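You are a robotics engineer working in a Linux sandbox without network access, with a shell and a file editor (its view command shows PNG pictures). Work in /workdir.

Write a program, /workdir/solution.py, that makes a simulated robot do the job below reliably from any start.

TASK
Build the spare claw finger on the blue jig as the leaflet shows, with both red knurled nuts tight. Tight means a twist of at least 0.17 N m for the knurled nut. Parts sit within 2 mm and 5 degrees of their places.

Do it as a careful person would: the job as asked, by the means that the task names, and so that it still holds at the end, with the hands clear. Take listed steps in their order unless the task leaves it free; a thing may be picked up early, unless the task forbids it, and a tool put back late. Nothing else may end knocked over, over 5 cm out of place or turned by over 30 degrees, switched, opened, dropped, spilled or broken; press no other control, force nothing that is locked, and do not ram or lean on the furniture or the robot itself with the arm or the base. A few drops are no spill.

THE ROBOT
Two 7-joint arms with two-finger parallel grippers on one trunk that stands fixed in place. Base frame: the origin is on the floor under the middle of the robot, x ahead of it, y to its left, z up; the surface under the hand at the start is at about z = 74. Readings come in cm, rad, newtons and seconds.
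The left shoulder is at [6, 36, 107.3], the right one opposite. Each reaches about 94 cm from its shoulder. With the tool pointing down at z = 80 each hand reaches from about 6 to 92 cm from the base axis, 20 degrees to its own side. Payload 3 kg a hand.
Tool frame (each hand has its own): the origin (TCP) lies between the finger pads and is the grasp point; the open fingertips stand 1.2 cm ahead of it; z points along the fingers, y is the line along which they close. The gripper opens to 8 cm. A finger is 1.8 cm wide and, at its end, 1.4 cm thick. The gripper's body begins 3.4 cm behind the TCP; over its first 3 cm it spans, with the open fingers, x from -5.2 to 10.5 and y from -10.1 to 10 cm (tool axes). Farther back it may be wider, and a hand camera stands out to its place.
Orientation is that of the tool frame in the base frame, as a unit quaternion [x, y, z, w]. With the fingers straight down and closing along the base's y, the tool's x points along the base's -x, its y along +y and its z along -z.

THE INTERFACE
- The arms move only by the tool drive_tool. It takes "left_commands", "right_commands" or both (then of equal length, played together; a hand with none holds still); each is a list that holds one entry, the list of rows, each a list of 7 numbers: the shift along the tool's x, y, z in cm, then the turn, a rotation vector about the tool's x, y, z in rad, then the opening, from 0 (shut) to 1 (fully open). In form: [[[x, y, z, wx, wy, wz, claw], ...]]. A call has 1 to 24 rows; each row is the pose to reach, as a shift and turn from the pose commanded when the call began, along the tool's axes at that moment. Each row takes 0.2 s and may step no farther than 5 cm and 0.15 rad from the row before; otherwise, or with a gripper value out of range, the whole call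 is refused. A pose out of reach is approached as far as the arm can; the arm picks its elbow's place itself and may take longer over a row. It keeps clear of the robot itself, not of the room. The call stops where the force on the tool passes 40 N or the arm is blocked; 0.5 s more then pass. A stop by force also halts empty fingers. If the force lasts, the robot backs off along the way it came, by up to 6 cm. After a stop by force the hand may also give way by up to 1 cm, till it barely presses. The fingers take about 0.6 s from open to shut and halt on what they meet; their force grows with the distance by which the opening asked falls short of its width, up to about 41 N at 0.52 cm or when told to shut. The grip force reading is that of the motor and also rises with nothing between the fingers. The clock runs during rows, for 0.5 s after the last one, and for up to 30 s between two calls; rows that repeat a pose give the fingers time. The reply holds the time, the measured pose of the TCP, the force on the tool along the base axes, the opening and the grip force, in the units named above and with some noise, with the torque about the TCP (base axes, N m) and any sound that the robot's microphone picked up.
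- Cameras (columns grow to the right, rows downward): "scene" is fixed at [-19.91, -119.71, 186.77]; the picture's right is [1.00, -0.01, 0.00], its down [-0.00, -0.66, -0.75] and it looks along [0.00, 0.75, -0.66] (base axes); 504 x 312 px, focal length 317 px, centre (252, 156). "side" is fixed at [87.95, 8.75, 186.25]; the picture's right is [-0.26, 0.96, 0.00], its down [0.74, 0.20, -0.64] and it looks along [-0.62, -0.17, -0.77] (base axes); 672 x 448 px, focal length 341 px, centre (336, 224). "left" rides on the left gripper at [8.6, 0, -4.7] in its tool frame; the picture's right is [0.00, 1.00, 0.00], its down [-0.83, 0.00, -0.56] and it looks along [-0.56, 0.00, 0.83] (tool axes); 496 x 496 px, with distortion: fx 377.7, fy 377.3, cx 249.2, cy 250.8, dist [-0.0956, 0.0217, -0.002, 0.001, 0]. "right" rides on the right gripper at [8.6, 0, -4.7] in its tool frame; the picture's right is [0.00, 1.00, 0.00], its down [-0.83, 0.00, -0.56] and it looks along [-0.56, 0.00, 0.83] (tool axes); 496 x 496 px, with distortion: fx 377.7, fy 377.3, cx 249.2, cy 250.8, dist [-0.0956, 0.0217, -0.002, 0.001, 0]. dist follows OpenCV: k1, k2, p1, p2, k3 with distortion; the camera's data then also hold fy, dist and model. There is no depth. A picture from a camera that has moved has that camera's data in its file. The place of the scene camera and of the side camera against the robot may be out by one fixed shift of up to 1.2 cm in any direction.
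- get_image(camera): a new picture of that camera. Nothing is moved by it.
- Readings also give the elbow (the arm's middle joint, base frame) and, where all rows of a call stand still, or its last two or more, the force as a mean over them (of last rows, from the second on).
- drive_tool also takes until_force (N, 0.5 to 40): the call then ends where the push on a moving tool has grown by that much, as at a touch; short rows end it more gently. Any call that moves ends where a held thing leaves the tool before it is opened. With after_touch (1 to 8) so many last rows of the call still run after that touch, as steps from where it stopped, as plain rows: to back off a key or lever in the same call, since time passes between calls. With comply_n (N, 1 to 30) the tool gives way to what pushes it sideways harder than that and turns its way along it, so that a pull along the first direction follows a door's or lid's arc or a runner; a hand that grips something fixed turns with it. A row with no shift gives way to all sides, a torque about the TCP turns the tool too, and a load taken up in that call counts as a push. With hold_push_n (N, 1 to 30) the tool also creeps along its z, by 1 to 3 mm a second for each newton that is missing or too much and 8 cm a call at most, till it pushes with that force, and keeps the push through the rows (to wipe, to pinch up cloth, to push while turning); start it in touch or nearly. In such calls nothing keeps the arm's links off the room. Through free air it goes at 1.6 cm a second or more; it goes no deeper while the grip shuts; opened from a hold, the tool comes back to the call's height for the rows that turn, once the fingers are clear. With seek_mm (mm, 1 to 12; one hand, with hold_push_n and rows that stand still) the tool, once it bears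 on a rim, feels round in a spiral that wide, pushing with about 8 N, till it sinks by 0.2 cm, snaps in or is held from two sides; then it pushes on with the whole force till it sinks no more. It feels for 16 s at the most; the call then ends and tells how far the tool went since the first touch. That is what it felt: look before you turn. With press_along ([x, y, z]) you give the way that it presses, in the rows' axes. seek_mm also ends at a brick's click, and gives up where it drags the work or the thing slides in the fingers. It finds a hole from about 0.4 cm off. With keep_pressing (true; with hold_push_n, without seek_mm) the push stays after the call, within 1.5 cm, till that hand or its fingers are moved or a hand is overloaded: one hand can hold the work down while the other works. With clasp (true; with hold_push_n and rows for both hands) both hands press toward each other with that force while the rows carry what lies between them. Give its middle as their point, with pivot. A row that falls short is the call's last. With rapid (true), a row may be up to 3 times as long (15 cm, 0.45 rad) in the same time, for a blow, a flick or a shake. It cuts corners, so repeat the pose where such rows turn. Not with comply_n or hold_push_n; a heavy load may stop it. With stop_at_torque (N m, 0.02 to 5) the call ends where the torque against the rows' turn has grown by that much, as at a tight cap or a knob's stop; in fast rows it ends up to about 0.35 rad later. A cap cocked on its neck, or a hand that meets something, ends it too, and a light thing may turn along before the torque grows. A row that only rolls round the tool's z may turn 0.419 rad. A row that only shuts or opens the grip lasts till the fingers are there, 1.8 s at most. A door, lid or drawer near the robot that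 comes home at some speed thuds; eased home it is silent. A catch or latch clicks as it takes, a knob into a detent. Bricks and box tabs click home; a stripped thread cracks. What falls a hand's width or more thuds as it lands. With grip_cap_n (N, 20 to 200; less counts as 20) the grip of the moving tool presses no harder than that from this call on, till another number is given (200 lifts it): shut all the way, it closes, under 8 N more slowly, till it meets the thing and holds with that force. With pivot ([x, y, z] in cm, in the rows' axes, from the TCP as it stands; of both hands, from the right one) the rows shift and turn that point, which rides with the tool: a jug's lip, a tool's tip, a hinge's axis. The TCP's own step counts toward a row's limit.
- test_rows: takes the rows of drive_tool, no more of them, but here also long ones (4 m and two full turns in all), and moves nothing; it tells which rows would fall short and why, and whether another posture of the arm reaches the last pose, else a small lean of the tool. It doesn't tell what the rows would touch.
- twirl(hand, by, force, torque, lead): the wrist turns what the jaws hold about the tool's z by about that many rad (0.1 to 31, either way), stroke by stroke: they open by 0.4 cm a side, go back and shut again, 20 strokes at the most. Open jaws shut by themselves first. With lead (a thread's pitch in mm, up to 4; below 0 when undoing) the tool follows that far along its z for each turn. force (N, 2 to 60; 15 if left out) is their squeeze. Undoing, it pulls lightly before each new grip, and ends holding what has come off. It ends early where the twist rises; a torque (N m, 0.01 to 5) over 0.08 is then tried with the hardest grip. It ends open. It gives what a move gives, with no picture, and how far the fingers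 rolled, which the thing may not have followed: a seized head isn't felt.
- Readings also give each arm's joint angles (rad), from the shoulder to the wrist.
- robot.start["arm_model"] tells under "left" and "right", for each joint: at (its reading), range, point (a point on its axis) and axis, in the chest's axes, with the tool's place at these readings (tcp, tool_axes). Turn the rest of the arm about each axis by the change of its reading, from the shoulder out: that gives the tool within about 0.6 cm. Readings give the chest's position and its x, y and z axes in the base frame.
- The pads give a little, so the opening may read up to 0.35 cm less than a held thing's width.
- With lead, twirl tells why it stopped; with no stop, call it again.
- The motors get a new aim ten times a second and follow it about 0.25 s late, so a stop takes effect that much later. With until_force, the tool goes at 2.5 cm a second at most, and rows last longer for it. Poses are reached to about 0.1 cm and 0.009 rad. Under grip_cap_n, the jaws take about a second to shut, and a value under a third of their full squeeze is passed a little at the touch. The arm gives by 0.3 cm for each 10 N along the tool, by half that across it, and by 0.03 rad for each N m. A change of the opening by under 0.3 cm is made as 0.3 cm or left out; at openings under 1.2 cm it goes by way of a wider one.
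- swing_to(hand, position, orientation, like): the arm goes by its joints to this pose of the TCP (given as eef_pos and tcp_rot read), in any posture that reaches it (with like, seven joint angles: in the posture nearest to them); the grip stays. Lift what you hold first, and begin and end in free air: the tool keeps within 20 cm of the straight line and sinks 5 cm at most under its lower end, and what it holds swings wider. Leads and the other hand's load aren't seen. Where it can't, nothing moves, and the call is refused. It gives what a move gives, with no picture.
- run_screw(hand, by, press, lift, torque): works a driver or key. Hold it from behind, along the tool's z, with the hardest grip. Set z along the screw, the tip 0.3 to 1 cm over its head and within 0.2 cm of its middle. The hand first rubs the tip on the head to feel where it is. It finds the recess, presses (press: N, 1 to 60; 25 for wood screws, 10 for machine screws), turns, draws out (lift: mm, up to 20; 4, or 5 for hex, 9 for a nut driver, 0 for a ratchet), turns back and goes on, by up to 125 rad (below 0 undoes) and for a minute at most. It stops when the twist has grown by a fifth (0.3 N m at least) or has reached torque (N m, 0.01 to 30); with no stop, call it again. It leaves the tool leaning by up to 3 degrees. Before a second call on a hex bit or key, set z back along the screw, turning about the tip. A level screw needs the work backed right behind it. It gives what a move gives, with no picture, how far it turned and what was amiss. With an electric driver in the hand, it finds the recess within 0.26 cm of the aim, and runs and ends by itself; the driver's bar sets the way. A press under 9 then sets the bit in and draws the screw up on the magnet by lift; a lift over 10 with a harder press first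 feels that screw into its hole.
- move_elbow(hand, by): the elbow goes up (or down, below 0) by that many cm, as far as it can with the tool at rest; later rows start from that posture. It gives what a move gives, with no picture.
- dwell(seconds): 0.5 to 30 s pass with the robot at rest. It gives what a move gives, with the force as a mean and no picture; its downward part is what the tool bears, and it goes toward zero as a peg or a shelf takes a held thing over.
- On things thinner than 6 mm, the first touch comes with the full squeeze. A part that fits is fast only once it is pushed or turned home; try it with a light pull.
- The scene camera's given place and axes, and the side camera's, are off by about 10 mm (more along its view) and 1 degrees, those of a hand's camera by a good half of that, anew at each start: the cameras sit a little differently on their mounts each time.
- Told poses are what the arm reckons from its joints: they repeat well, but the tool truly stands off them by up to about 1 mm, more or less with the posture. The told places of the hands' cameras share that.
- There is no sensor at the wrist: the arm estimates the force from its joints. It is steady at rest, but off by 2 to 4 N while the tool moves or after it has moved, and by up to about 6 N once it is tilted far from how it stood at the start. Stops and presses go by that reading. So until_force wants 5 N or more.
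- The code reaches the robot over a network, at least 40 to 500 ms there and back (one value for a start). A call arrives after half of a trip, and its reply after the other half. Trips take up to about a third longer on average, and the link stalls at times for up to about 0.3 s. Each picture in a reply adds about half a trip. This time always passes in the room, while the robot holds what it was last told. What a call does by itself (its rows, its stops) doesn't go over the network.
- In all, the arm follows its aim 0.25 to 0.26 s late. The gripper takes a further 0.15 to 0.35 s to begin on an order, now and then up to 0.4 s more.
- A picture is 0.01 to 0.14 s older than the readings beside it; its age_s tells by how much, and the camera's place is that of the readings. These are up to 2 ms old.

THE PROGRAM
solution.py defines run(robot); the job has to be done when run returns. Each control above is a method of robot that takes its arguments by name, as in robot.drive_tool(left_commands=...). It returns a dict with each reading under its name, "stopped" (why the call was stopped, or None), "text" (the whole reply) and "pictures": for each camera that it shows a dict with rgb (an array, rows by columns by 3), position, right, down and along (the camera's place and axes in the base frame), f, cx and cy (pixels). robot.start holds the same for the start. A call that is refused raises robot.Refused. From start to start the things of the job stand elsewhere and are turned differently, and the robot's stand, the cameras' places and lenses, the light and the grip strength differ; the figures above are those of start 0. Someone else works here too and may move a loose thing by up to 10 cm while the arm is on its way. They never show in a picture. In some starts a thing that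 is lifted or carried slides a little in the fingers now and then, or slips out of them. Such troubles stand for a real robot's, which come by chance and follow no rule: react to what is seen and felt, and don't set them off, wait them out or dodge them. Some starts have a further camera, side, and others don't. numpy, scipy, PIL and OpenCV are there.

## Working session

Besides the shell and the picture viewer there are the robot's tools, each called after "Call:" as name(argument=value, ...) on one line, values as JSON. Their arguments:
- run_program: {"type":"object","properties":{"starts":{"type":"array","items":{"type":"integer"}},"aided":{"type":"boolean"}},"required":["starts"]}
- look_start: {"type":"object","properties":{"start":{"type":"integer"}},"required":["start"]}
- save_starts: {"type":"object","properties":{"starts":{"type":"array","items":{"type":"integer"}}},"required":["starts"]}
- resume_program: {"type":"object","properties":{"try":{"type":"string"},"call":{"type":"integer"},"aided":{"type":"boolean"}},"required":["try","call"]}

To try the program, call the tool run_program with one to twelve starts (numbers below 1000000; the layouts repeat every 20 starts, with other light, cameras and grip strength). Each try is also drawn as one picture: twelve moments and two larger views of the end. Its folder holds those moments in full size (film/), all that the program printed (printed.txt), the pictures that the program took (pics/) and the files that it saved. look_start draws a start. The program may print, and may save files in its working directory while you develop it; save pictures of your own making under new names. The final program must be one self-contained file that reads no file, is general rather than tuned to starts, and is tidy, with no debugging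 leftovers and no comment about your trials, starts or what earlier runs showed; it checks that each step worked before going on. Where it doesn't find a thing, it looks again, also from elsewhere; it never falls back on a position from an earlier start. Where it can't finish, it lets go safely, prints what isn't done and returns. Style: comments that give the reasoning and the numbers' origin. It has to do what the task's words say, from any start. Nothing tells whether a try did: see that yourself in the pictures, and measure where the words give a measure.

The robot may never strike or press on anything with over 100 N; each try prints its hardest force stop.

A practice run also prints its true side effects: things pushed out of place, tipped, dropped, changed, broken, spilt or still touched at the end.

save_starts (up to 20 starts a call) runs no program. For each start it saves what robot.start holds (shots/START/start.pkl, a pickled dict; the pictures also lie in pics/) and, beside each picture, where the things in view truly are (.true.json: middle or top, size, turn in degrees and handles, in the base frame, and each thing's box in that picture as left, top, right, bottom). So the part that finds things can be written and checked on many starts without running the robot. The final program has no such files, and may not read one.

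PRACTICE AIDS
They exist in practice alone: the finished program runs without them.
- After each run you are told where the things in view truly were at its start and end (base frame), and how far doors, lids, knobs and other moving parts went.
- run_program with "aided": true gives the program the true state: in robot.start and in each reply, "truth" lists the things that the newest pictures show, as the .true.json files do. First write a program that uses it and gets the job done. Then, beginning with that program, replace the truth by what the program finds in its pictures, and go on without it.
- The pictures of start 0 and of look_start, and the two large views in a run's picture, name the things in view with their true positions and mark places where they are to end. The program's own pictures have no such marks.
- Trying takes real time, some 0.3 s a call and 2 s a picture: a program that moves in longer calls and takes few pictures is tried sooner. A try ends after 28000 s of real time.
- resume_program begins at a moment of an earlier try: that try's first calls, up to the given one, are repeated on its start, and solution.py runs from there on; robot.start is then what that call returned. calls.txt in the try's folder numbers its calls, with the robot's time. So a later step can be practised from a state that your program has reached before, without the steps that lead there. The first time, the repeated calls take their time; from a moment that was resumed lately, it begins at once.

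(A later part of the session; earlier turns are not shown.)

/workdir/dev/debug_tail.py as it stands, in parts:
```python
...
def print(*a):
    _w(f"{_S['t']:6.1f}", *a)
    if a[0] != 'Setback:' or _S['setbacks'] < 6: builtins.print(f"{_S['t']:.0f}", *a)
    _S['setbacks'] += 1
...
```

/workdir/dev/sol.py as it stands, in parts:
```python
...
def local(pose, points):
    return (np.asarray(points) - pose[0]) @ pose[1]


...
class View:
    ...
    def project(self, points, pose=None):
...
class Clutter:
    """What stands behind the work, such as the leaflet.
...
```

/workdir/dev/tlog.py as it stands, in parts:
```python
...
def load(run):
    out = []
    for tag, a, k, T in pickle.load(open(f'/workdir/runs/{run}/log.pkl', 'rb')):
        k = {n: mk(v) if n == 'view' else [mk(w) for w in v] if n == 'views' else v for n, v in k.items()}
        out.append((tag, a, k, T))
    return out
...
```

```bash
cd /workdir/src; sed -n 330,650p i_job.py; cat ../dev/debug_tail.py; cat ../dev/build.sh; cat ../dev/tlog.py
```

```text
                                 CRUISE + 1), scene)
        self.inspect(giver)
        centre = placed(giver.pose, giver.held[0]) + taker.bias
        top = giver.pose[1] @ giver.held[1][:, 2]
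        axes = turn([np.arctan2(-top[1], top[2]), 0, 0]) @ upright_tool(0 if kind == "nut" else -np.pi / 2)
        # The taker's fingertips stay 3 mm from the giver's pads.
        reach = 0.95 if kind == "nut" else 1.2 + 0.9 + 0.3 + giver.held[0][0]
        taking = centre - axes[:, 2] * reach, axes
        taker.opening = WIDTH[kind] + 1.6
        taker.travel(backed(taking, 8), scene)
        taker.go(backed(taking, 2.5), stride=1.5)
        taker.settle(backed(taking, 2.5))
        short = taker.feel(taking, 0.2)
        trace_log("hand over", short, reach, np.degrees(lean), top)
        try:
            if short > 0.4:
                raise Setback("the hands met while passing")
            self.close_on(taker, kind, (centre, giver.pose[1] @ giver.held[1]), WIDTH[kind])
        except Setback:
            taker.let_go(WIDTH[kind] + 1.6 - taker.width)
            taker.go(backed(taker.pose, 8), stride=2)
            raise
        giver.let_go(1.6)
        giver.go(backed(giver.pose, 7), stride=1.5)
        self.park(giver)

    # -- building in --------------------------------------------------------
    def lower(self, arm, tool, free, search, twist):
        """Bring the held part down to the pose `tool`; it may meet something from `free` above that on.

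        Where it stops too high, it is rubbed round in a spiral of radius `search`, twisting to and fro.
        Aiming 0.25 below the touch gives a push of about 8 N, as the arm gives 0.3 cm for 10 N.
        """
        def touch():
            arm.feel(raised(tool, -0.35))
            self.check_hold(arm)
            trace_log("touch", arm.pose[0] - tool[0], arm.force)
            return arm.pose[0][2] - tool[0][2]

        arm.go(raised(tool, free + 0.6), stride=1.5)
        arm.settle(raised(tool, free + 0.4))
        high = touch()
        for _ in range(3):
            if high < SEATED:
                break
            spiral = [(tool[0] + (radius * np.cos(0.9 * row), radius * np.sin(0.9 * row), high - 0.25),
                       yawed(twist * np.sin(0.55 * row)) @ tool[1])
                      for row, radius in enumerate(np.linspace(0.03, search, 19))]
            arm.drive(arm.steps(spiral + [raised(tool, high - by) for by in (0.3, 0.35, 0.35, 0, 0)]))
            high, before = touch(), high
            if high > before - 0.15:
                return False
            if high < SEATED + 0.1:
                break
        return high < SEATED + 0.1

    def insert(self, step):
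        """Put the part in the right hand in its place."""
        arm, scene, (kind, place) = self.right, self.scene(), STEPS[step]

        def tool_at(yaw):
            seat = self.seat(step)[0] + UP * NUT_TRAVEL * (kind == "nut")
            tool = tool_for(arm.held, seat, yaw)
            if kind == "bolt":
                # The corners of the socket's hexagon lie along the jig's x.
                corner = self.jig[1].T @ tool[1] @ arm.held[1][:, 0]
                tool = tool_for(arm.held, seat, yaw - wrapped(np.arctan2(corner[1], corner[0]), np.pi / 3))
            return tool

        # With the camera on the far side, the jig and the plain table are behind the part in the picture.
        # A nut starts with the wrist wound up for its first turn.
        yaws = np.radians([180, 150, 120, 90, 0, 30, -30, 60])
        for yaw in [arm.middle_yaw(self.seat(step)[0]) + STROKE / 2] if kind == "nut" else yaws:
            tool = tool_at(yaw)
            clear = scene.room(placed(tool, hand_points(arm.width + 0.9, arm.width)), 0.2) > 0
            route = (clear or kind in ("spacer", "nut")) and arm.route(arm.aloft(tool), scene, tool)
            if route:
                break
        else:
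            raise Setback(f"the {kind} cannot be built in as it is held")
        for search in (0.13, 0.22, 0.3):
            arm.go(*route)
            self.follow_jig(arm, [self.inspect(arm)])
            free = BOLT_TIP - place[2] + 1.0 if kind == "spacer" else 0.45
            if self.lower(arm, tool_at(yaw), free, search, 1.4 * search if kind == "bolt" else 0):
                break
            route = [arm.aloft(arm.pose)]
        else:
            raise Setback(f"the {kind} does not go in")
        if kind == "nut":
            self.tighten(arm, self.seat(step)[0])
        else:
            arm.let_go(0.9)
        arm.go(raised(arm.pose, 3.5), stride=0.7)

    def tighten(self, arm, seat):
        """Run the held nut down its thread, stroke by stroke, and pull it tight. Ends with open fingers."""
        start = upright_tool(arm.middle_yaw(seat) + STROKE / 2)

        def roll(by, stride, **options):
            """Turn about the tool's z; returns whether that was stopped, and how far it went."""
            before, count = arm.angles(arm.pose)[5], int(abs(by) / stride) + 1
            reply = arm.drive([(0, 0, 0, 0, 0, by * i / count) for i in range(1, count + 1)], **options)
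            trace_log("roll", by, before - arm.angles(arm.pose)[5], bool(reply["stopped"]), arm.pose[0] - seat, arm.force, reply["right_moment"], arm.width)
            return bool(reply["stopped"]), before - arm.angles(arm.pose)[5]

        def grip_anew(turned):
            arm.set_fingers(WIDTH["nut"] + 0.9)
            roll(arm.angles(arm.pose)[5] - arm.angles((seat, start))[5], 0.41)
            arm.settle((seat + UP * (0.78 + max(0, NUT_TRAVEL - PITCH * turned / (2 * np.pi))), start))
            arm.set_fingers(0)
            self.check_hold(arm)

        turned = roll(STROKE, 0.25, hold_push_n=TOUCH)[1]
        for _ in range(16):
            grip_anew(turned)
            stopped, angle = roll(STROKE, 0.41, stop_at_torque=PROOF)
            turned += angle
            if stopped:
                # A fast stroke may be stopped by noise; a slow one from a fresh grip tells for sure.
                grip_anew(turned)
                stopped, angle = roll(1.0, 0.05, stop_at_torque=PROOF)
                turned += angle
                if stopped:
                    # That stop springs back a little. So turn on till the pads slip, and let go there.
                    roll(0.7, 0.1)
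                    trace_log("tight after", turned)
                    return arm.let_go(0.9)
        arm.let_go(0.9)
        raise Setback("the nut does not get tight")

    def build_part(self, step):
        """One round for a small part: it is built in, or brought into a state from which it can be."""
        kind = STEPS[step][0]
        then = self.pick(kind)
        if then == PASS:
            self.hand_over()
            self.put_down(self.left)
        elif then != BUILD:
            self.put_down(self.right)
        else:
            self.insert(step)
            if not self.sits(step, self.right):
                self.loose.append((kind, self.seat(step)))
                raise Setback(f"the {kind} does not sit in its place")
            self.done.add(step)

    # -- the plates ---------------------------------------------------------
    def plates_round(self, area):
        """The plates near a place that are not built in."""
        middle = self.jig[0] + area
        views = self.views_from(self.use(self.left), [viewpoint(middle, np.radians(yaw), 32, pitch)
                                                      for yaw, pitch in ((0, 0.2), (-90, 0.4))])
        self.clutter.note(views, self.jig)
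        return [pose for pose in find_plates(views, middle, 22)
                if all(np.linalg.norm(pose[0] - seat[0]) > 0.35 for _, seat in self.built())]

    def take_plate(self, pose):
        """Take the plate that was seen at this pose by its bar, as deep as the room under it allows."""
        arm, views = self.use(self.left), []
        self.plates = [other for other in self.plates if other is not pose]
        scene, arm.opening = self.scene(), WIDTH["plate"] + 1.8

        def tool_over(plate, yaw):
            tool = placed(plate, PLATE_GRIP), plate[1] @ upright_tool(yaw)
            return raised(tool, max(0, 0.08 - scene.room(placed(tool, hand_points(arm.opening)[len(BODY):]), 0.2)))

        yaw = next((yaw for yaw in (-np.pi / 2, np.pi / 2) if arm.allows(tool_over(pose, yaw))), -np.pi / 2)
        for above in (13, 4.5):
            arm.travel(raised(tool_over(pose, yaw), above), scene)
            views.append(arm.look())
            share, pose = fit_plate(views, pose, reaches=(20, 10, 4, 2))
            pose = levelled(views, pose)
            trace_log("plate", share, pose, views=views)
            if min(share, fit_plate(views[-1:], pose, reaches=(2,))[0]) < 0.4:
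                self.plates = []
                raise Setback("the plate has been moved")
        tool = tool_over(pose, yaw)
        arm.settle(raised(tool, 2.0))
        short = arm.feel(tool, 0.25)
        trace_log("at grip", short, arm.pose[0] - tool[0])
        if short > 0.9:
            self.plates = []
            raise Setback("the fingers met something beside the plate")
        self.close_on(arm, "plate", pose, WIDTH["plate"])
        arm.go(raised(arm.pose, 1.5), stride=0.5)
        return pose

    def carrying_plate_at(self, pose):
        """The pose of the left tool at which its plate has this pose."""
        axes = pose[1] @ self.left.held[1].T
        return pose[0] - axes @ self.left.held[0], axes

    def put_plate_down(self, arm):
        """Lay the held plate back on its rails."""
        free = [rest for rest in self.rests if all(np.linalg.norm(rest[0] - pose[0]) > 3 for pose in self.plates)]
        rest = free[-1] if free else (placed(self.jig, (-12, 0, PLATE_THICK)), self.jig[1])
        arm.travel(arm.aloft(self.carrying_plate_at(rest)), self.scene())
        self.inspect(arm)
        arm.go(raised(self.carrying_plate_at(rest), 1.2), stride=2)
        arm.feel(raised(self.carrying_plate_at(rest), -0.4))
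        self.plates.append((placed(arm.pose, arm.held[0]), arm.pose[1] @ arm.held[1]))
        arm.let_go(1.2)
        arm.go(raised(arm.pose, 3), stride=1)

    def build_plate(self, step):
        """One round for a plate."""
        arm = self.left
        for area in (PLATES_AREA, (-5, 8, 0), PLATES_AREA + (-6, 12, 0)):
            self.plates = self.plates or self.plates_round(area)
        if not self.plates:
            raise Setback("no plate is to be seen")
        pose = self.take_plate(self.plates[-1])
        if abs(pose[0][2] - RAILS_TOP - PLATE_THICK) < 0.3 and pose[1][2, 2] > 0.999:
            self.rests.append(pose)
        scene = self.scene()
        for search in (0.13, 0.22, 0.3):
            # Before the jig the plain table is behind the plate in the picture.
            seat = self.seat(step, arm)
            arm.travel(arm.aloft(self.carrying_plate_at((placed(seat, (-10, 0, 0)), seat[1]))), scene)
            self.inspect(arm)
            if placed(arm.held, PLATE_GRIP * (1, 1, 0))[2] > 0.6:
                # It hangs by the fingertips; from the rails it can be gripped deeper.
                return self.put_plate_down(arm)
            arm.travel(arm.aloft(self.carrying_plate_at(seat)), scene)
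            if self.lower(arm, self.carrying_plate_at(seat), BOLT_TIP + PLATE_THICK - STEPS[step][1][2], search, 0.008):
                break
        else:
            raise Setback("the plate does not go over the bolts")
        arm.let_go(1.2)
        arm.go(raised(arm.pose, 3), stride=1)
        if not self.sits(step, arm):
            self.doubt = True
            raise Setback("the plate does not sit in its place")
        self.done.add(step)

    # -- the whole ----------------------------------------------------------
    def recover(self):
        """Lift both hands clear and set down what they still hold."""
        for arm in (self.left, self.right):
            if arm.kind and arm.width < 0.15:
                # What has been lost may have fallen on the work.
                self.doubt, self.loose = True, []
                arm.kind = arm.held = None
            if arm.off(arm.aloft(arm.pose))[0] > 0.1:
                arm.follow([arm.aloft(arm.pose)], stride=1)
        for arm in (self.left, self.right):
            if arm.kind:
                self.use(arm)
                (self.put_plate_down if arm.kind == "plate" else self.put_down)(arm)

    def audit(self):
        """Find the jig anew, clear a stray plate away, and strike off the parts that no longer stand."""
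        arm = self.use(self.left)
        views = self.views_from(arm, [viewpoint(self.jig[0], np.radians(yaw), 30, 0.2) for yaw in (-90, 0)])
        for view in views if track_jig(views, self.jig, True) is None else ():
            self.jig = find_jig(view, self.jig[0], 20, np.radians(np.arange(0, 360, 2))) or self.jig
        self.follow_jig(arm, views)
        for pose in find_plates(views, self.jig[0], 22):
            if (np.linalg.norm(pose[0] - self.jig[0]) < 17
                    and all(np.linalg.norm(pose[0] - seat[0]) > 0.5 for kind, seat in self.built() if kind == "plate")):
                self.take_plate(pose)
                self.put_plate_down(arm)
                return
        self.use(self.right)
        for step in sorted(self.done, reverse=True):
            if STEPS[step][0] == "plate":
                break
            if not self.sits(step, self.right):
                self.done.remove(step)
                self.loose = []
        self.doubt = False

    def advance(self):
        """Do the next thing that is needed."""
        self.recover()
        if self.jig is None:
            self.find_the_jig()
        elif self.right.bias is None:
            self.calibrate(self.left if self.left.bias is None else self.right)
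        elif self.doubt:
            self.audit()
        else:
            step = min(set(range(len(STEPS))) - self.done)
            (self.build_plate if STEPS[step][0] == "plate" else self.build_part)(step)

    def finish(self):
        self.recover()
        for arm in (self.left, self.right):
            self.park(arm)

    def attempt(self, action):
        try:
            action()
            return True
        except (Setback, self.robot.Refused) as why:
            print("Setback:", why)
            return False

    def run(self):
        most, idle = 0, 0
        while len(self.done) < len(STEPS) and idle < PATIENCE:
            trace_round(self)
            self.attempt(self.advance)
            most, idle = (len(self.done), 0) if len(self.done) > most else (most, idle + 1)
        any(self.attempt(self.finish) for _ in range(3))
        missing = [kind for step, (kind, _) in enumerate(STEPS) if step not in self.done]
        print("Not done: " + ", ".join(missing) if missing else "The finger is built and both nuts are tight.")


def run(robot):
    Job(robot).run()


# ---- development only ----
import pickle, time, builtins, resource
np.set_printoptions(suppress=True, precision=2, linewidth=200)
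RESUME = None
LIMIT = 1500
_S = dict(t=0, truth={}, log=[], calls=0, views=[], file=None, setbacks=0)
_N = {'hex bolt':'bolt','black spacer':'spacer','pivot bushing':'bushing','grip roller':'roller','knurled nut':'nut','finger plate':'plate'}
def _w(*a):
    builtins.print(*a, file=_S['file'], flush=True)
def print(*a):
    _w(f"{_S['t']:6.1f}", *a)
    if a[0] != 'Setback:' or _S['setbacks'] < 6: builtins.print(f"{_S['t']:.0f}", *a)
    _S['setbacks'] += 1
def _f(a):
    if isinstance(a, tuple) and len(a) == 2 and np.shape(a[1]) == (3, 3):
        return f"{a[0]} z{a[1][:, 2]} x{np.degrees(np.arctan2(a[1][1,0],a[1][0,0])):.0f}"
    if isinstance(a, (float, np.floating)): return f"{a:.2f}"
    return str(a)[:400]
def trace_log(tag, *a, **k):
    if tag == 'roll' and a[0] < 0: return
    extra = ''
    if tag in ('locate', 'inspect', 'sits') and _S['truth']:
        T = [t for t in _S['truth'] if _N.get(t['name']) == a[0]]
        ref = a[2][0] if tag == 'locate' else k['seat'][0] if tag == 'sits' else placed(k['view'].tool, k['held'][0])
        if a[0] == 'plate': ref = placed(k['seat'], (-.5, .4, -.2)) if tag == 'sits' else placed(k['view'].tool, placed(k['held'], (-.5, .4, -.2)))
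        if T:
            t = min(T, key=lambda t: np.linalg.norm(t['centre'] - ref))
            d = np.array(t['centre']) - ref
            extra = f"| TRUE {d @ k['view'].tool[1] if tag == 'inspect' else d} y{t['yaw']:.0f} t{t['tilt']}"
    _w(f"{_S['t']:6.1f} {tag}:", *map(_f, a), extra)
    if k:
        k = {n: v.id if n == 'view' else [w.id for w in v] if n == 'views' else v for n, v in k.items()}
        _S['log'].append((tag, a, k, _S['t']))
def trace_round(job):
    if _S['t'] > LIMIT + _S.get('t0', 0): raise SystemExit
    _w(f"{_S['t']:6.1f} == call {_S['calls']} done {sorted(job.done)}")
    d = {k: v for k, v in job.__dict__.items() if k not in ('robot', 'left', 'right', 'clutter')}
    arms = [{k: v for k, v in a.__dict__.items() if k != 'robot'} for a in (job.left, job.right)]
    pickle.dump((d, arms, {k: v.astype(np.float16) if k == 'heights' and v is not None else v for k, v in job.clutter.__dict__.items()}, _S['calls']), open(f"state_{_S['calls']}.pkl", 'wb'))
_look = Arm.look
def _logged_look(self):
    v = _look(self); v.id = len(_S['views'])
    _S['views'].append(dict({k: x for k, x in v.__dict__.items() if k not in ('rgb', 'maps')}, call=_S['calls'], side=self.side, truth=_S['truth']))
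    return v
Arm.look = _logged_look
class _Spy:
    def __init__(s, r): s.r = r; s.start = r.start; s.Refused = r.Refused
    def __getattr__(s, n):
        def call(**k):
            _S['calls'] += 1
            r = getattr(s.r, n)(**k)
            _S['t'] = r.get('t', _S['t'])
            if n == 'get_image': _S['truth'] = r.get('truth', [])
            if n == 'drive_tool' and (r['stopped'] and not any(x in k for x in ('until_force', 'stop_at_torque', 'seek_mm')) or 'out of reach' in r['text'] or 'left the tool' in r['text']):
                _w(f"{_S['t']:6.1f}    !!", [l[:160] for l in r['text'].split('\n') if not l.startswith(('left_', 'right_', 'chest', 't:')) and 'joints allow' not in l])
            snd = [l for l in r['text'].split('\n') if 'sound' in l or 'microphone' in l or 'heard' in l]
            if snd: _w('   ~~', snd)
            if n == 'test_rows' and 'short' in r['text']: _w('   ??', r['text'][:130].replace('\n', ' '))
            return r
        return call
def run(robot):
    _S['file'] = open('log.txt', 'w')
    if RESUME:
        d, arms, cl, _S['calls'] = pickle.load(open(RESUME, 'rb'))
        robot.start = robot.dwell(seconds=0.5); _S['calls'] += 1; _S['t0'] = _S['t'] = robot.start['t']
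    job = Job(_Spy(robot))
    if RESUME:
        job.__dict__.update(d); job.clutter.__dict__.update(cl); job.clutter.heights = job.clutter.heights.astype(np.float32)
        for a, x in zip((job.left, job.right), arms): a.__dict__.update(x); a.read(robot.start)
    try: job.run()
    except SystemExit: builtins.print('cut at', sorted(job.done))
    finally:
        pickle.dump((_S['log'], _S['views']), open('log.pkl', 'wb')); _w('cpu', round(time.process_time()), 'MB', resource.getrusage(0).ru_maxrss // 1024)
#!/bin/bash
# build.sh [d [RESUME [LIMIT]]]
cat /workdir/src/[a-z]_*.py > /workdir/dev/sol.py
cat /workdir/dev/sol.py /workdir/dev/debug_tail.py > /workdir/dev/sol_debug.py
if [ "$1" = d ]; then
  cp /workdir/dev/sol_debug.py /workdir/solution.py
  [ -n "$2" ] && [ "$2" != - ] && sed -i "s#^RESUME = None#RESUME = '/workdir/runs/$2.pkl'#" /workdir/solution.py
  [ -n "$3" ] && sed -i "s#^LIMIT = .*#LIMIT = $3#" /workdir/solution.py
fi
if [ "$1" = f ]; then grep -v "^ *trace_\(log\|round\)(" /workdir/dev/sol.py > /workdir/solution.py; fi
exit 0
import pickle, sys, numpy as np, cv2
from sol import *
np.set_printoptions(suppress=True, precision=2, linewidth=200)
def mk(d):
    w = object.__new__(View); w.__dict__.update(d); w.rgb = w.rgb.astype(np.float32); w.maps = {}; return w
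def load(run):
    out = []
    for tag, a, k, T in pickle.load(open(f'/workdir/runs/{run}/log.pkl', 'rb')):
        k = {n: mk(v) if n == 'view' else [mk(w) for w in v] if n == 'views' else v for n, v in k.items()}
        out.append((tag, a, k, T))
    return out
def draw(view, pts, col=(255,0,0), s=2, img=None):
    im = cv2.resize(view.rgb.astype(np.uint8), None, fx=s, fy=s, interpolation=cv2.INTER_CUBIC) if img is None else img
    for p in view.project(pts): cv2.circle(im, tuple(np.round((p+0.5)*s-0.5).astype(int)), 1, col, -1)
    return im
def save(name, im): cv2.imwrite(name, im[..., ::-1])
```

```bash
cd /workdir/runs; head -30 022_start23/log.txt | cut -c1-220; echo ------; grep -v "roll:\|jig:" 022_start26/log.txt | sed -n '/ 3[0-9][0-9]\.[0-9] == /,/ 7[0-9][0-9]\.[0-9] == /p' | cut -c1-230 | head -90
```

```text
   0.0 == call 0 done []
   0.0 Setback: the right hand has no clear way
   0.0 == call 4 done []
   0.0 Setback: the right hand has no clear way
   0.0 == call 8 done []
   0.0 Setback: the right hand has no clear way
   0.0 == call 12 done []
   0.0 Setback: the right hand has no clear way
   0.0 == call 16 done []
   0.0 Setback: the right hand has no clear way
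   0.0 == call 20 done []
   0.0 Setback: the right hand has no clear way
   0.0 == call 24 done []
   0.0 Setback: the right hand has no clear way
   0.0 == call 28 done []
   0.0 Setback: the right hand has no clear way
   0.0 == call 32 done []
   0.0 Setback: the right hand has no clear way
   0.0 == call 36 done []
   0.0 Setback: the right hand has no clear way
   0.0 == call 40 done []
   0.0 Setback: the right hand has no clear way
   0.0 == call 44 done []
   0.0 Setback: the right hand has no clear way
   0.0 == call 48 done []
   0.0 Setback: the right hand has no clear way
   0.0 == call 52 done []
   0.0 Setback: the right hand has no clear way
   0.0 == call 56 done []
   0.0 Setback: the right hand has no clear way
------
 320.1 == call 216 done [0, 1, 2, 3, 4]
 331.5 locate: roller 0.90 [ 52.96 -17.8   76.52] z[-0.85  0.04  0.52] x-11 | TRUE [ 0.04  0.   -0.02] y-131 t58
 331.5 grip: build it in 3.50 [ 52.25 -17.77  77.13] z[ 0.62 -0.03 -0.78] x-2 
 337.1 last look: 0.92 [-0.01 -0.01  0.01] 
 341.7 at grip: 0.04 [ 0.01 -0.01  0.03] 
 349.0 inspect: roller [0.87 0.9  0.91] [ 0.14 -0.    0.93] [0.  0.  0.1] [-0.  0.  0.] | TRUE [0.01 0.02 0.16] y-145 t4
 353.7 touch: [0.08 0.02 0.19] [-0.6  0.   0.3] 
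 362.9 sits: roller 0.70 [-0.08 -0.   -0.05] 2.00 | TRUE [ 0.06 -0.   -0.  ] y-144 t0
 362.9 == call 246 done [0, 1, 2, 3, 4, 5]
 374.7 locate: bushing 0.89 [ 54.07 -26.82  76.45] z[ 0. -0.  1.] x7 | TRUE [0.03 0.02 0.05] y-19 t0
 374.7 grip: build it in 2.90 [ 54.07 -26.82  77.05] z[-0.  0. -1.] x3 
 384.9 last look: 0.83 [-0.01  0.01  0.  ] 
 390.2 at grip: 0.02 [-0.01  0.02 -0.01] 
 396.3    !! ['stopped in row 10 (right hand): the held thing left the tool; the commanded pose is now the measured one']
 396.3 Setback: the right hand did not get where it was sent
 396.3 == call 266 done [0, 1, 2, 3, 4, 5]
 419.8 sits: roller 0.68 [-0.07 -0.02 -0.01] 2.83 | TRUE [ 0.04 -0.   -0.  ] y-144 t0
 425.8 sits: spacer 0.67 [-0.04 -0.05 -0.08] 1.67 | TRUE [-0.06 -0.   -0.01] y119 t0
 432.1 sits: spacer 0.68 [-0.03 -0.05 -0.05] 3.35 | TRUE [ 0.05 -0.   -0.  ] y170 t0
 432.1 == call 294 done [0, 1, 2, 3, 4, 5]
 445.4 survey: nut [ 44.66 -22.42  75.89] nut [ 44.66 -16.84  75.91] bushing [ 52.97 -11.5   74.79] 
 459.0 locate: bushing 0.90 [ 52.93 -11.46  74.85] z[0.   1.   0.02] x-0 | TRUE [ 0.07  0.06 -0.05] y0 t90
 459.0 grip: lay it in the open 2.90 [ 52.93 -11.48  75.6 ] z[ 0.    0.02 -1.  ] x-90 
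 466.5 last look: 0.83 [0.   0.01 0.  ] 
 471.0 at grip: 0.03 [-0.   -0.03 -0.  ] 
 476.4    !! ['stopped in row 5 (right hand): the held thing left the tool; the commanded pose is now the measured one']
 476.4 Setback: the right hand did not get where it was sent
 476.4 == call 324 done [0, 1, 2, 3, 4, 5]
 479.9 Setback: the right hand does not hold the bushing (opening 0.00 cm)
 479.9 == call 326 done [0, 1, 2, 3, 4, 5]
 502.0 sits: roller 0.67 [-0.07 -0.01 -0.01] 2.57 | TRUE [ 0.04  0.   -0.  ] y-144 t0
 509.3 sits: spacer 0.68 [-0.01 -0.07 -0.05] 2.26 | TRUE [-0.07 -0.   -0.01] y119 t0
 515.1 sits: spacer 0.68 [-0.02 -0.03 -0.03] 3.74 | TRUE [ 0.04  0.   -0.  ] y170 t0
 515.1 == call 354 done [0, 1, 2, 3, 4, 5]
 528.8 survey: nut [ 44.68 -22.43  75.86] nut [ 44.67 -16.83  75.86] bushing [ 54.48 -10.17  74.71] 
 542.5 locate: bushing 0.86 [ 54.48 -10.12  74.84] z[0.99 0.13 0.02] x93 | TRUE [ 0.02  0.02 -0.04] y97 t90
 542.5 Setback: the fingers cannot get at the bushing
 542.5 == call 376 done [0, 1, 2, 3, 4, 5]
 557.3 survey: nut [ 44.72 -22.41  75.86] nut [ 44.72 -16.83  75.88] bushing [ 54.5  -10.16  74.71] 
 570.9 locate: bushing 0.86 [ 54.45 -10.13  74.83] z[0.99 0.13 0.03] x-75 | TRUE [ 0.05  0.03 -0.03] y97 t90
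 570.9 Setback: the fingers cannot get at the bushing
 570.9 == call 397 done [0, 1, 2, 3, 4, 5]
 584.8 survey: nut [ 44.71 -22.4   75.86] nut [ 44.72 -16.81  75.89] bushing [ 54.5  -10.15  74.71] 
 598.4 locate: bushing 0.86 [ 54.48 -10.11  74.81] z[0.99 0.13 0.03] x85 | TRUE [ 0.02  0.01 -0.01] y97 t90
 598.4 Setback: the fingers cannot get at the bushing
 598.4 == call 418 done [0, 1, 2, 3, 4, 5]
 611.9 survey: nut [ 44.68 -22.4   75.85] nut [ 44.71 -16.82  75.88] bushing [ 54.48 -10.18  74.74] 
 625.8 locate: bushing 0.86 [ 54.49 -10.12  74.82] z[0.99 0.13 0.03] x88 | TRUE [ 0.01  0.02 -0.02] y97 t90
 625.8 Setback: the fingers cannot get at the bushing
 625.8 == call 439 done [0, 1, 2, 3, 4, 5]
 639.5 survey: nut [ 44.68 -22.41  75.87] nut [ 44.67 -16.83  75.89] bushing [ 54.48 -10.16  74.73] 
 652.4 locate: bushing 0.86 [ 54.49 -10.14  74.83] z[0.99 0.13 0.04] x29 | TRUE [ 0.01  0.04 -0.03] y97 t90
 652.4 grip: lay it in the open 3.30 [ 54.47 -10.27  75.82] z[ 0.02  0.14 -0.99] x-82 
 659.4 last look: 0.92 [-0.   -0.   -0.01] 
 664.4 at grip: 0.20 [ 0.02 -0.07  0.19] 
 671.4 inspect: bushing [0.94 0.94 0.94] [-0.04  0.    1.22] [-0. -0.  0.] [-0. -0.  0.] | TRUE [-0.02 -0.05  0.02] y-146 t88
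 676.8 put down: [  0. 180.] [0.06 0.08 0.07] 
 679.3 == call 474 done [0, 1, 2, 3, 4, 5]
 690.3 locate: bushing 0.87 [42.11  0.06 74.81] z[0.03 1.   0.02] x-1 | TRUE [-0.01  0.04 -0.01] y179 t90
 690.3 grip: lay it in the open 2.90 [42.15  1.15 75.28] z[ 0.    0.02 -1.  ] x-92 
 697.2 last look: 0.89 [-0.01  0.01 -0.  ] 
 701.5 at grip: 0.05 [-0.05  0.02 -0.01] 
 709.4 inspect: bushing [0.89 0.89 0.91] [1.12 0.   0.44] [0. 0. 0.] [-0.  0. -0.] | TRUE [ 0.07 -0.01 -0.02] y-89 t90
 714.5 put down: [ 90. 180.] [-0.04  0.02 -0.  ] 
 717.0 == call 498 done [0, 1, 2, 3, 4, 5]
```

```bash
cd /workdir/runs; ls 022_start32 022_start32/pics | head -80; grep -v "roll:\|jig:" 022_start32/log.txt | tail -30 | cut -c1-200
```

```text
022_start32:
calls.txt
film
film.png
log.pkl
log.txt
pics
printed.txt
solution.py
state_0.pkl
state_105.pkl
state_143.pkl
state_177.pkl
state_19.pkl
state_211.pkl
state_243.pkl
state_252.pkl
state_273.pkl
state_294.pkl
state_315.pkl
state_33.pkl
state_336.pkl
state_357.pkl
state_378.pkl
state_399.pkl
state_420.pkl
state_441.pkl
state_462.pkl
state_483.pkl
state_5.pkl
state_504.pkl
state_525.pkl
state_546.pkl
state_75.pkl

022_start32/pics:
000_left.json
000_left.png
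000_right.json
000_right.png
000_scene.json
000_scene.png
000_side.json
000_side.png
006_left.json
006_left.png
011_left.json
011_left.png
015_left.json
015_left.png
018_left.json
018_left.png
022_left.json
022_left.png
028_right.json
028_right.png
032_right.json
032_right.png
035_right.json
035_right.png
039_right.json
039_right.png
043_right.json
043_right.png
046_right.json
046_right.png
050_right.json
050_right.png
053_right.json
053_right.png
057_right.json
057_right.png
061_right.json
061_right.png
064_right.json
064_right.png
068_right.json
068_right.png
077_right.json
077_right.png
 563.8 == call 420 done [0, 1, 2, 3, 4, 5]
 577.7 survey: nut [ 52.74 -21.45  75.86] nut [ 42.29 -15.57  75.95] bushing [53.83 -7.44 74.84] 
 590.8 locate: bushing 0.85 [53.83 -7.41 74.88] z[ 0.98  0.19 -0.04] x-160 | TRUE [-0.03  0.01 -0.08] y103 t90
 590.8 Setback: the fingers cannot get at the bushing
 590.8 == call 441 done [0, 1, 2, 3, 4, 5]
 604.0 survey: nut [ 52.73 -21.44  75.88] nut [ 42.28 -15.56  75.94] bushing [53.81 -7.46 74.87] 
 617.5 locate: bushing 0.86 [53.83 -7.41 74.84] z[ 0.98  0.21 -0.02] x106 | TRUE [-0.03  0.01 -0.04] y103 t90
 617.5 Setback: the fingers cannot get at the bushing
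 617.5 == call 462 done [0, 1, 2, 3, 4, 5]
 631.4 survey: nut [ 52.72 -21.44  75.86] nut [ 42.27 -15.55  75.94] bushing [53.81 -7.45 74.81] 
 644.6 locate: bushing 0.85 [53.82 -7.41 74.85] z[ 0.98  0.2  -0.04] x-106 | TRUE [-0.02  0.01 -0.05] y103 t90
 644.6 Setback: the fingers cannot get at the bushing
 644.6 == call 483 done [0, 1, 2, 3, 4, 5]
 657.8 survey: nut [ 42.27 -15.57  75.94] nut [ 52.83 -21.42  75.86] bushing [53.8  -7.45 74.87] 
 671.4 locate: bushing 0.85 [53.82 -7.41 74.84] z[ 0.98  0.2  -0.04] x125 | TRUE [-0.02  0.01 -0.04] y103 t90
 671.4 Setback: the fingers cannot get at the bushing
 671.4 == call 504 done [0, 1, 2, 3, 4, 5]
 684.6 survey: nut [ 52.73 -21.43  75.86] nut [ 42.29 -15.55  75.95] bushing [53.8  -7.43 74.88] 
 697.7 locate: bushing 0.85 [53.84 -7.4  74.85] z[ 0.98  0.2  -0.03] x-96 | TRUE [-0.04  0.   -0.05] y103 t90
 697.7 Setback: the fingers cannot get at the bushing
 697.7 == call 525 done [0, 1, 2, 3, 4, 5]
 711.3 survey: nut [ 52.74 -21.43  75.87] nut [ 42.29 -15.58  75.98] bushing [53.83 -7.44 74.86] 
 723.9 locate: bushing 0.85 [53.85 -7.41 74.86] z[ 0.98  0.2  -0.04] x128 | TRUE [-0.05  0.01 -0.06] y103 t90
 723.9 Setback: the fingers cannot get at the bushing
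 723.9 == call 546 done [0, 1, 2, 3, 4, 5]
 736.9 survey: nut [ 52.73 -21.42  75.87] nut [ 42.29 -15.55  75.97] bushing [53.8  -7.43 74.87] 
 749.9 locate: bushing 0.86 [53.84 -7.41 74.82] z[ 0.98  0.21 -0.03] x117 | TRUE [-0.04  0.01 -0.02] y103 t90
 749.9 Setback: the fingers cannot get at the bushing
 754.8 Not done: bushing, plate, nut, nut
cpu 78 MB 196
```

```bash
cd /workdir/runs; head -8 022_start23/calls.txt | cut -c1-900; python3 -c "
import pickle
s=pickle.load(open('/workdir/shots/23/start.pkl','rb'))
print({k:v for k,v in s.items() if k not in ('pictures','text','arm_model','truth')})
import glob
for i in range(20,40):
    s=pickle.load(open(f'/workdir/shots/{i}/start.pkl','rb')); print(i, s['left_eef_pos'], s['right_eef_pos'], s['left_tcp_rot'], s['right_tcp_rot'], s['chest position'])
"; ls 022_start32/pics | tail -8
```

```text
608_right.json
608_right.png
612_right.json
612_right.png
615_right.json
615_right.png
618_right.json
618_right.pnghead: cannot open '022_start23/calls.txt' for reading: No such file or directory
Traceback (most recent call last):
  File "<string>", line 3, in <module>
    s=pickle.load(open('/workdir/shots/23/start.pkl','rb'))
                  ~~~~^^^^^^^^^^^^^^^^^^^^^^^^^^^^^^^^^^^^
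FileNotFoundError: [Errno 2] No such file or directory: '/workdir/shots/23/start.pkl'
```

```bash
cd /workdir; ls shots; ls runs/022_start23; cat runs/022_start23/printed.txt | head; python3 -c "
import pickle,glob
for f in sorted(glob.glob('/workdir/shots/*/start.pkl'), key=lambda f:int(f.split('/')[-2])):
    s=pickle.load(open(f,'rb')); print(f.split('/')[-2], s['left_eef_pos'], s['right_eef_pos'], s['left_tcp_rot'], s['right_tcp_rot'], s['chest position'])
"
```

```text
0
1
10
11
12
13
14
15
16
17
18
19
2
3
4
5
6
7
8
9
film
film.png
log.pkl
log.txt
pics
printed.txt
solution.py
state_0.pkl
state_12.pkl
state_16.pkl
state_20.pkl
state_24.pkl
state_28.pkl
state_32.pkl
state_36.pkl
state_4.pkl
state_40.pkl
state_44.pkl
state_48.pkl
state_52.pkl
state_56.pkl
state_60.pkl
state_8.pkl
0 Setback: the right hand has no clear way
0 Setback: the right hand has no clear way
0 Setback: the right hand has no clear way
0 Setback: the right hand has no clear way
0 Setback: the right hand has no clear way
0 Setback: the right hand has no clear way
0 Not done: bolt, bolt, plate, spacer, spacer, roller, bushing, plate, nut, nut
0 [48.32, 4.4, 101.9] [54.22, -36.99, 104.96] [0.0, 1.0, 0.0, 0.0] [0.0, 1.0, 0.0, 0.0] [-0.01, -0.01, 107.3]
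1 [55.93, 15.48, 101.34] [54.98, -28.33, 98.96] [-0.001, 1.0, -0.001, 0.001] [-0.001, 1.0, 0.0, 0.0] [0.0, 0.02, 107.31]
2 [55.62, 25.32, 98.81] [63.89, -23.96, 104.37] [0.0, 1.0, 0.0, 0.0] [-0.001, 1.0, 0.0, 0.0] [0.0, -0.01, 107.3]
3 [56.23, 18.57, 101.59] [46.37, -30.34, 106.6] [-0.001, 1.0, 0.0, 0.0] [0.0, 1.0, 0.0, 0.0] [-0.0, 0.0, 107.29]
4 [61.11, 17.17, 98.53] [49.7, -32.95, 99.11] [0.0, 1.0, 0.0, 0.0] [0.001, 1.0, 0.0, 0.0] [0.0, -0.0, 107.3]
5 [62.23, 29.3, 98.74] [51.83, -11.18, 99.45] [0.0, 1.0, 0.0, 0.0] [-0.001, 1.0, 0.0, 0.0] [0.01, 0.01, 107.3]
6 [40.83, 4.74, 105.26] [53.17, -35.72, 101.04] [-0.001, 1.0, 0.0, 0.0] [-0.001, 1.0, 0.0, 0.0] [0.01, -0.0, 107.27]
7 [62.06, 20.54, 108.58] [53.98, -24.97, 106.2] [0.0, 1.0, 0.0, 0.0] [0.0, 1.0, 0.0, 0.0] [0.0, -0.0, 107.3]
8 [46.43, 33.55, 99.84] [65.57, -13.47, 106.95] [0.0, 1.0, 0.0, 0.0] [0.0, 1.0, -0.001, -0.001] [-0.01, -0.01, 107.29]
9 [57.19, 20.33, 106.89] [49.57, -25.02, 98.39] [0.0, 1.0, 0.0, 0.0] [0.0, 1.0, 0.0, 0.0] [-0.0, -0.0, 107.31]
10 [64.45, 19.95, 101.49] [54.12, -33.31, 104.73] [-0.001, 1.0, 0.0, 0.0] [0.002, 1.0, 0.0, -0.002] [-0.01, 0.01, 107.29]
11 [56.45, 23.75, 108.49] [58.61, -29.58, 106.32] [-0.001, 1.0, 0.0, 0.0] [0.0, 1.0, 0.0, 0.0] [-0.0, 0.0, 107.32]
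12 [57.69, 18.39, 100.49] [57.21, -26.29, 106.07] [0.0, 1.0, 0.001, -0.001] [0.001, 1.0, 0.001, 0.0] [0.02, 0.01, 107.32]
13 [60.1, 27.24, 102.0] [48.4, -22.48, 104.85] [0.0, 1.0, 0.0, 0.0] [0.0, 1.0, 0.0, 0.0] [0.01, -0.0, 107.31]
14 [58.52, 19.18, 108.59] [62.5, -29.1, 101.52] [0.0, 1.0, 0.0, -0.001] [-0.001, 1.0, -0.001, 0.0] [0.01, 0.0, 107.28]
15 [49.25, 18.73, 99.86] [54.92, -32.59, 99.69] [0.0, 1.0, -0.001, 0.001] [-0.001, 1.0, 0.0, 0.0] [0.01, 0.01, 107.3]
16 [53.99, 21.04, 104.94] [46.28, -26.56, 106.96] [0.0, 1.0, 0.0, 0.0] [0.001, 1.0, 0.0, 0.0] [0.0, -0.0, 107.3]
17 [54.19, 16.46, 99.83] [52.97, -31.06, 100.76] [-0.001, 1.0, 0.001, -0.003] [0.0, 1.0, 0.0, 0.0] [0.01, 0.01, 107.3]
18 [60.47, 16.7, 107.12] [62.77, -28.11, 99.03] [0.0, 1.0, 0.0, 0.0] [-0.001, 1.0, 0.0, 0.0] [0.0, -0.02, 107.31]
19 [61.95, 25.19, 107.47] [58.03, -31.36, 105.31] [-0.001, 1.0, 0.0, -0.001] [0.0, 1.0, 0.0, 0.0] [-0.01, -0.01, 107.3]
```

```bash
cd /workdir/runs; for s in 36 28; do echo "== $s"; grep -n "roll:\|tight\|touch:\|inspect: nut\|sits: nut\|locate: nut" 022_start$s/log.txt | awk '/inspect: nut/{f=1} f' | head -48 | cut -c1-170; done
```

```text
== 36
109: 544.6 inspect: nut [0.89 0.92 0.94] [-0.04 -0.    0.82] [ 0.    0.   -0.06] [ 0. -0.  0.] | TRUE [ 0.06  0.02 -0.06] y-136 t0
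111: 550.4 touch: [-0.05  0.02  0.04] [-0.8 -0.3  1.8] 
112: 554.7 roll: 4.50 4.50 False [0.05 0.   1.25] [0.  1.7 3.2] [0.17, -0.27, 0.08] 2.20 
113: 565.2 roll: 4.50 4.50 False [ 0.06 -0.01  1.2 ] [-0.2 -0.6  1.5] [0.16, 0.05, 0.01] 2.23 
114: 573.5 roll: 4.50 4.50 False [ 0.03 -0.03  1.17] [-0.5 -0.8 -0.3] [0.2, 0.1, 0.1] 2.23 
115: 583.6 roll: 4.50 2.42 True [-0.08  0.01  1.09] [-0.4 -1.2  0. ] [0.1, -0.12, 0.08] 2.24 
116: 590.2 roll: 1.00 0.28 True [-0.07  0.02  1.13] [-1.2  0.2 -0.3] [0.0, -0.25, 0.22] 2.23 
117: 592.2 roll: 0.70 0.69 False [-0.04  0.04  1.12] [ 0.1 -0.1 -1.2] [0.18, -0.1, 0.12] 2.23 
118: 592.2 tight after: 16.19 
120: 600.5 sits: nut 0.93 [0.02 0.02 0.34] 1.76 | TRUE [0.03 0.01 0.36] y-1 t0
123: 611.5 locate: nut 0.87 [54.31 -0.6  80.29] z[-0.  0.  1.] x1 | TRUE [-0.01 -0.    0.01] y-1 t0
127: 623.2 inspect: nut [0.76 0.76 0.77] [-0.01  0.    0.81] [0. 0. 0.] [ 0. -0. -0.] | TRUE [-0.01 -0.07  0.02] y34 t0
130: 625.3 inspect: nut [0.76 0.76 0.77] [-0.01  0.    0.81] [ 0. -0.  0.] [-0. -0.  0.] | TRUE [-0.   -0.03  0.04] y6 t4
134: 630.2 inspect: nut [0.56 0.6  0.6 ] [-0.01  0.    0.81] [-0.    0.   -0.14] [ 0. -0. -0.] | TRUE [ 0.06 -0.03 -0.4 ] y7 t3
138: 634.9 inspect: nut [0.6  0.77 0.76] [-0.01  0.    0.68] [ 0.    0.   -0.27] [-0.  0.  0.] | TRUE [ 0.04 -0.03 -0.29] y7 t4
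142: 639.5 inspect: nut [0.78 0.79 0.79] [-0.01  0.    0.4 ] [-0.  0. -0.] [0. 0. 0.] | TRUE [-0.   -0.03  0.05] y7 t4
146: 644.2 inspect: nut [0.76 0.76 0.77] [-0.01  0.    0.4 ] [ 0.  0. -0.] [-0.  0. -0.] | TRUE [0.02 0.02 0.01] y7 t4
150: 648.9 inspect: nut [0.78 0.79 0.8 ] [-0.01  0.    0.4 ] [-0. -0. -0.] [ 0.  0. -0.] | TRUE [0.02 0.03 0.04] y8 t4
154: 653.7 inspect: nut [0.75 0.75 0.77] [-0.01  0.    0.4 ] [0. 0. 0.] [0. 0. 0.] | TRUE [-0.   -0.   -0.03] y8 t6
158: 658.3 inspect: nut [0.73 0.78 0.79] [-0.01  0.    0.4 ] [-0.   -0.   -0.09] [-0.  0.  0.] | TRUE [-0.02  0.   -0.07] y9 t5
162: 663.0 inspect: nut [0.8  0.8  0.81] [-0.01  0.    0.31] [ 0. -0. -0.] [-0.  0.  0.] | TRUE [0.   0.01 0.07] y9 t5
166: 667.3 inspect: nut [0.8  0.8  0.81] [-0.01  0.    0.31] [-0.  0. -0.] [0. 0. 0.] | TRUE [-0.01 -0.03  0.03] y10 t5
170: 672.0 inspect: nut [0.8  0.81 0.81] [-0.01  0.    0.31] [-0.  0.  0.] [-0.  0. -0.] | TRUE [ 0.02 -0.04  0.02] y10 t4
174: 676.8 inspect: nut [0.75 0.85 0.86] [-0.01  0.    0.31] [-0.   -0.   -0.13] [ 0. -0.  0.] | TRUE [ 0.02 -0.05 -0.11] y10 t2
178: 681.6 inspect: nut [0.86 0.86 0.86] [-0.01  0.    0.18] [-0. -0. -0.] [-0.  0. -0.] | TRUE [ 0.05 -0.05 -0.01] y10 t2
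182: 686.2 inspect: nut [0.86 0.87 0.87] [-0.01  0.    0.18] [-0. -0. -0.] [ 0.  0. -0.] | TRUE [0.01 0.02 0.02] y10 t2
185: 690.9 inspect: nut [0.87 0.88 0.88] [-0.01  0.    0.18] [ 0. -0. -0.] [ 0. -0. -0.] | TRUE [-0.03 -0.03  0.04] y10 t2
188: 695.4 inspect: nut [0.86 0.87 0.87] [-0.01  0.    0.18] [0. 0. 0.] [0. 0. 0.] | TRUE [0.03 0.03 0.07] y11 t2
191: 699.9 inspect: nut [0.86 0.87 0.87] [-0.01  0.    0.18] [0. 0. 0.] [-0.  0. -0.] | TRUE [-0.01 -0.    0.1 ] y10 t1
== 28
97: 534.8 inspect: nut [0.91 0.93 0.94] [0.03 0.   0.86] [-0.  0. -0.] [ 0. -0.  0.] | TRUE [-0.06  0.02  0.01] y-91 t5
100: 556.3 locate: nut 0.89 [41.34 14.95 74.73] z[0. 0. 1.] x-4 | TRUE [-0.04  0.05 -0.03] y-92 t0
104: 578.6 inspect: nut [0.88 0.89 0.9 ] [0.03 0.   0.8 ] [-0.  0.  0.] [0. 0. 0.] | TRUE [ 0.04  0.01 -0.  ] y-58 t1
106: 584.0 touch: [ 0.02  0.06 -0.02] [0.2 0.8 5.8] 
107: 588.6 roll: 4.50 4.50 False [ 0.03 -0.02  1.23] [-0.6 -1.1  4.9] [0.09, -0.3, 0.08] 2.24 
108: 599.9 roll: 4.50 4.50 False [-0.01  0.02  1.28] [-0.7  0.3  0.9] [0.06, -0.14, 0.19] 2.20 
109: 609.0 roll: 4.50 4.51 False [-0.04  0.04  1.26] [-0.7  1.1 -0.7] [-0.04, 0.05, -0.09] 2.24 
110: 619.1 roll: 4.50 4.50 False [ 0.03 -0.    1.13] [-0.6 -1.4  0. ] [-0.15, -0.1, 0.1] 2.24 
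111: 630.8 roll: 4.50 1.74 True [-0.06  0.05  1.04] [-0.9 -1.2  0.1] [0.05, -0.18, 0.15] 2.20 
112: 639.7 roll: 1.00 0.17 True [-0.03 -0.02  1.06] [-0.3 -1.6  0.8] [0.05, -0.25, 0.03] 2.24 
113: 641.9 roll: 0.70 0.70 False [ 0.01 -0.    1.05] [-0.4 -0.2 -0.4] [0.04, 0.09, 0.22] 2.24 
114: 641.9 tight after: 19.92 
116: 651.9 sits: nut 0.92 [-0.    0.03  0.23] 2.90 | TRUE [-0.03  0.03  0.26] y-124 t0
118: 665.2 locate: nut 0.00 [48.71  4.57 74.4 ] z[-0.1   0.48  0.87] x18 | TRUE [-5.71  0.23  0.3 ] y36 t180
122: 695.3 locate: nut 0.84 [43.    4.78 74.75] z[ 0.01 -0.02 -1.  ] x2 | TRUE [-0.    0.02 -0.05] y36 t180
126: 717.1 inspect: nut [0.84 0.84 0.85] [-0.07 -0.    0.6 ] [0. 0. 0.] [ 0. -0.  0.] | TRUE [ 0.05 -0.02  0.08] y0 t90
128: 744.7 inspect: nut [0.88 0.94 0.95] [ 0.05 -0.    0.98] [ 0.   -0.   -0.08] [-0. -0.  0.] | TRUE [ 0.01 -0.02 -0.01] y140 t1
131: 772.8 locate: nut 0.89 [41.59 14.97 74.73] z[0. 0. 1.] x-8 | TRUE [ 0.01  0.03 -0.03] y140 t0
135: 789.0 inspect: nut [0.93 0.94 0.95] [-0.   -0.    0.86] [-0.  0. -0.] [ 0.  0. -0.] | TRUE [ 0.01  0.06 -0.09] y176 t0
137: 794.7 touch: [-0.02  0.12 -0.04] [-0.5 -0.7  0.6] 
138: 799.4 roll: 4.50 4.50 False [-0.03 -0.02  1.23] [-0.5 -1.4  4.5] [-0.19, 0.01, 0.19] 2.22 
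139: 810.7 roll: 4.50 4.50 False [-0.01 -0.07  1.26] [-1.5 -2.7  0.7] [-0.19, -0.06, 0.09] 2.24 
140: 823.6 roll: 4.50 4.49 False [-0.09  0.03  1.16] [-0.3 -0.8  0.8] [-0.24, 0.02, 0.29] 2.20 
141: 835.5 roll: 4.50 4.50 False [ 0.03 -0.09  1.11] [-2.3 -2.9 -1.1] [-0.06, -0.13, 0.19] 2.24 
142: 847.6 roll: 4.50 4.51 False [-0.07 -0.06  0.97] [-1.5 -1.  -0.7] [0.04, -0.03, -0.01] 2.24 
143: 857.3 roll: 4.50 4.49 False [-0.08 -0.04  0.95] [-0.2 -0.7 -0.7] [-0.12, -0.09, 0.31] 2.22 
144: 867.8 roll: 4.50 4.51 False [-0.03 -0.02  0.88] [-2.6  1.6 -0.5] [-0.1, -0.19, 0.14] 2.22 
145: 880.5 roll: 4.50 4.50 False [-0.05  0.01  0.84] [-2.5 -0.4  0.3] [-0.29, 0.02, 0.24] 2.22 
146: 892.7 roll: 4.50 2.87 True [-0.08  0.01  0.81] [-1.5 -0.9 -0.5] [-0.07, 0.08, 0.12] 2.20 
147: 901.4 roll: 1.00 0.04 True [-0.07  0.03  0.76] [-1.4  0.6 -0.1] [-0.04, -0.14, 0.23] 2.24 
148: 903.7 roll: 0.70 0.70 False [-0.08  0.08  0.77] [ 0.4 -0.3  0.6] [-0.11, 0.09, 0.09] 2.24 
149: 903.7 tight after: 38.91 
151: 913.8 sits: nut 0.90 [ 0.02  0.03 -0.02] 1.97 | TRUE [ 0.    0.04 -0.06] y152 t0
152: 918.0 The finger is built and both nuts are tight.
```

```bash
cd /workdir/dev; cat > tlog.py <<'EOF'
import pickle, sys, glob, numpy as np, cv2
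from sol import *
np.set_printoptions(suppress=True, precision=2, linewidth=200)
class Run:
    def __init__(s, run):
        s.dir = f'/workdir/runs/{run}'
        s.log, s.meta = pickle.load(open(f'{s.dir}/log.pkl', 'rb'))
        s.files = sorted(f for f in glob.glob(f'{s.dir}/pics/*.png') if not f.split('/')[-1].startswith('000'))
        s.files.sort(key=lambda f: int(f.split('/')[-1].split('_')[0]))
    def view(s, i):
        w = object.__new__(View); w.__dict__.update(s.meta[i]); w.maps = {}
        w.rgb = cv2.imread(s.files[i])[..., ::-1].astype(np.float32); return w
    def entries(s, tag, t0=0, t1=1e9):
        for g, a, k, t in s.log:
            if g == tag and t0 <= t <= t1:
                yield a, {n: s.view(v) if n == 'view' else [s.view(w) for w in v] if n == 'views' else v for n, v in k.items()}, t
    def job(s, call):
        d, arms, cl, _ = pickle.load(open(f'{s.dir}/state_{call}.pkl', 'rb'))
        job = object.__new__(Job); job.__dict__.update(d); job.clutter = Clutter(); job.clutter.__dict__.update(cl)
        job.clutter.heights = job.clutter.heights.astype(np.float32)
        job.left, job.right = object.__new__(Arm), object.__new__(Arm)
        job.left.__dict__.update(arms[0]); job.right.__dict__.update(arms[1])
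        return job
def draw(view, pts, col=(255,0,0), s=2, img=None):
    im = cv2.resize(view.rgb.astype(np.uint8), None, fx=s, fy=s, interpolation=cv2.INTER_CUBIC) if img is None else img
    for p in view.project(pts): cv2.circle(im, tuple(np.round((p+0.5)*s-0.5).astype(int)), 1, col, -1)
    return im
def save(name, im): cv2.imwrite(name, np.ascontiguousarray(im[..., ::-1]).astype(np.uint8))
EOF
cat > t1.py <<'EOF'
from tlog import *
ims=[]
for run, t0, call in (('022_start32', 740, 546), ('022_start26', 560, 397)):
    r = Run(run); print(len(r.files), len(r.meta))
    a, k, t = next(r.entries('locate', t0))
    job = r.job(call)
    p = a[2]
    print(run, p, 'in jig', local(job.jig, p[0]), job.jig[1].T @ p[1][:,2], 'in board', local(job.board, p[0]), job.board[1].T @ p[1][:, 2])
    ims.append(np.hstack([v.rgb for v in k['views']]))
save('o1/a.png', np.vstack(ims))
EOF
python3 t1.py
```

```text
163 163
022_start32 (array([53.84, -7.41, 74.82]), array([[-0.05, -0.21,  0.98],
       [ 0.1 ,  0.97,  0.21],
       [-0.99,  0.11, -0.03]])) in jig [  0.35 -14.41   0.85] [ 0.98  0.21 -0.03] in board [ 3.26 10.12  0.82] [ 0.98  0.21 -0.03]
157 157
022_start26 (array([ 54.45, -10.13,  74.83]), array([[ 0.05, -0.12,  0.99],
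       [-0.19,  0.97,  0.13],
       [-0.98, -0.19,  0.03]])) in jig [  1.   -12.13   0.83] [0.99 0.13 0.03] in board [ 4.01 12.26  0.83] [0.99 0.13 0.03]
```

View /workdir/dev/o1/a.png

```text
The path /workdir/dev/o1/a.png does not exist. Please provide a valid path.
```

```bash
cd /workdir/dev; ls -la o1 o2; sed -i "s#o1/a.png#a.png#" t1.py; python3 t1.py >/dev/null; ls -la a.png
```

```text
-rw-r--r-- 1 agent agent 306 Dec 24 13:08 o1
-rw-r--r-- 1 agent agent 300 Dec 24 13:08 o2
-rw-r--r-- 1 agent agent 1846449 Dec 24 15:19 a.png
```

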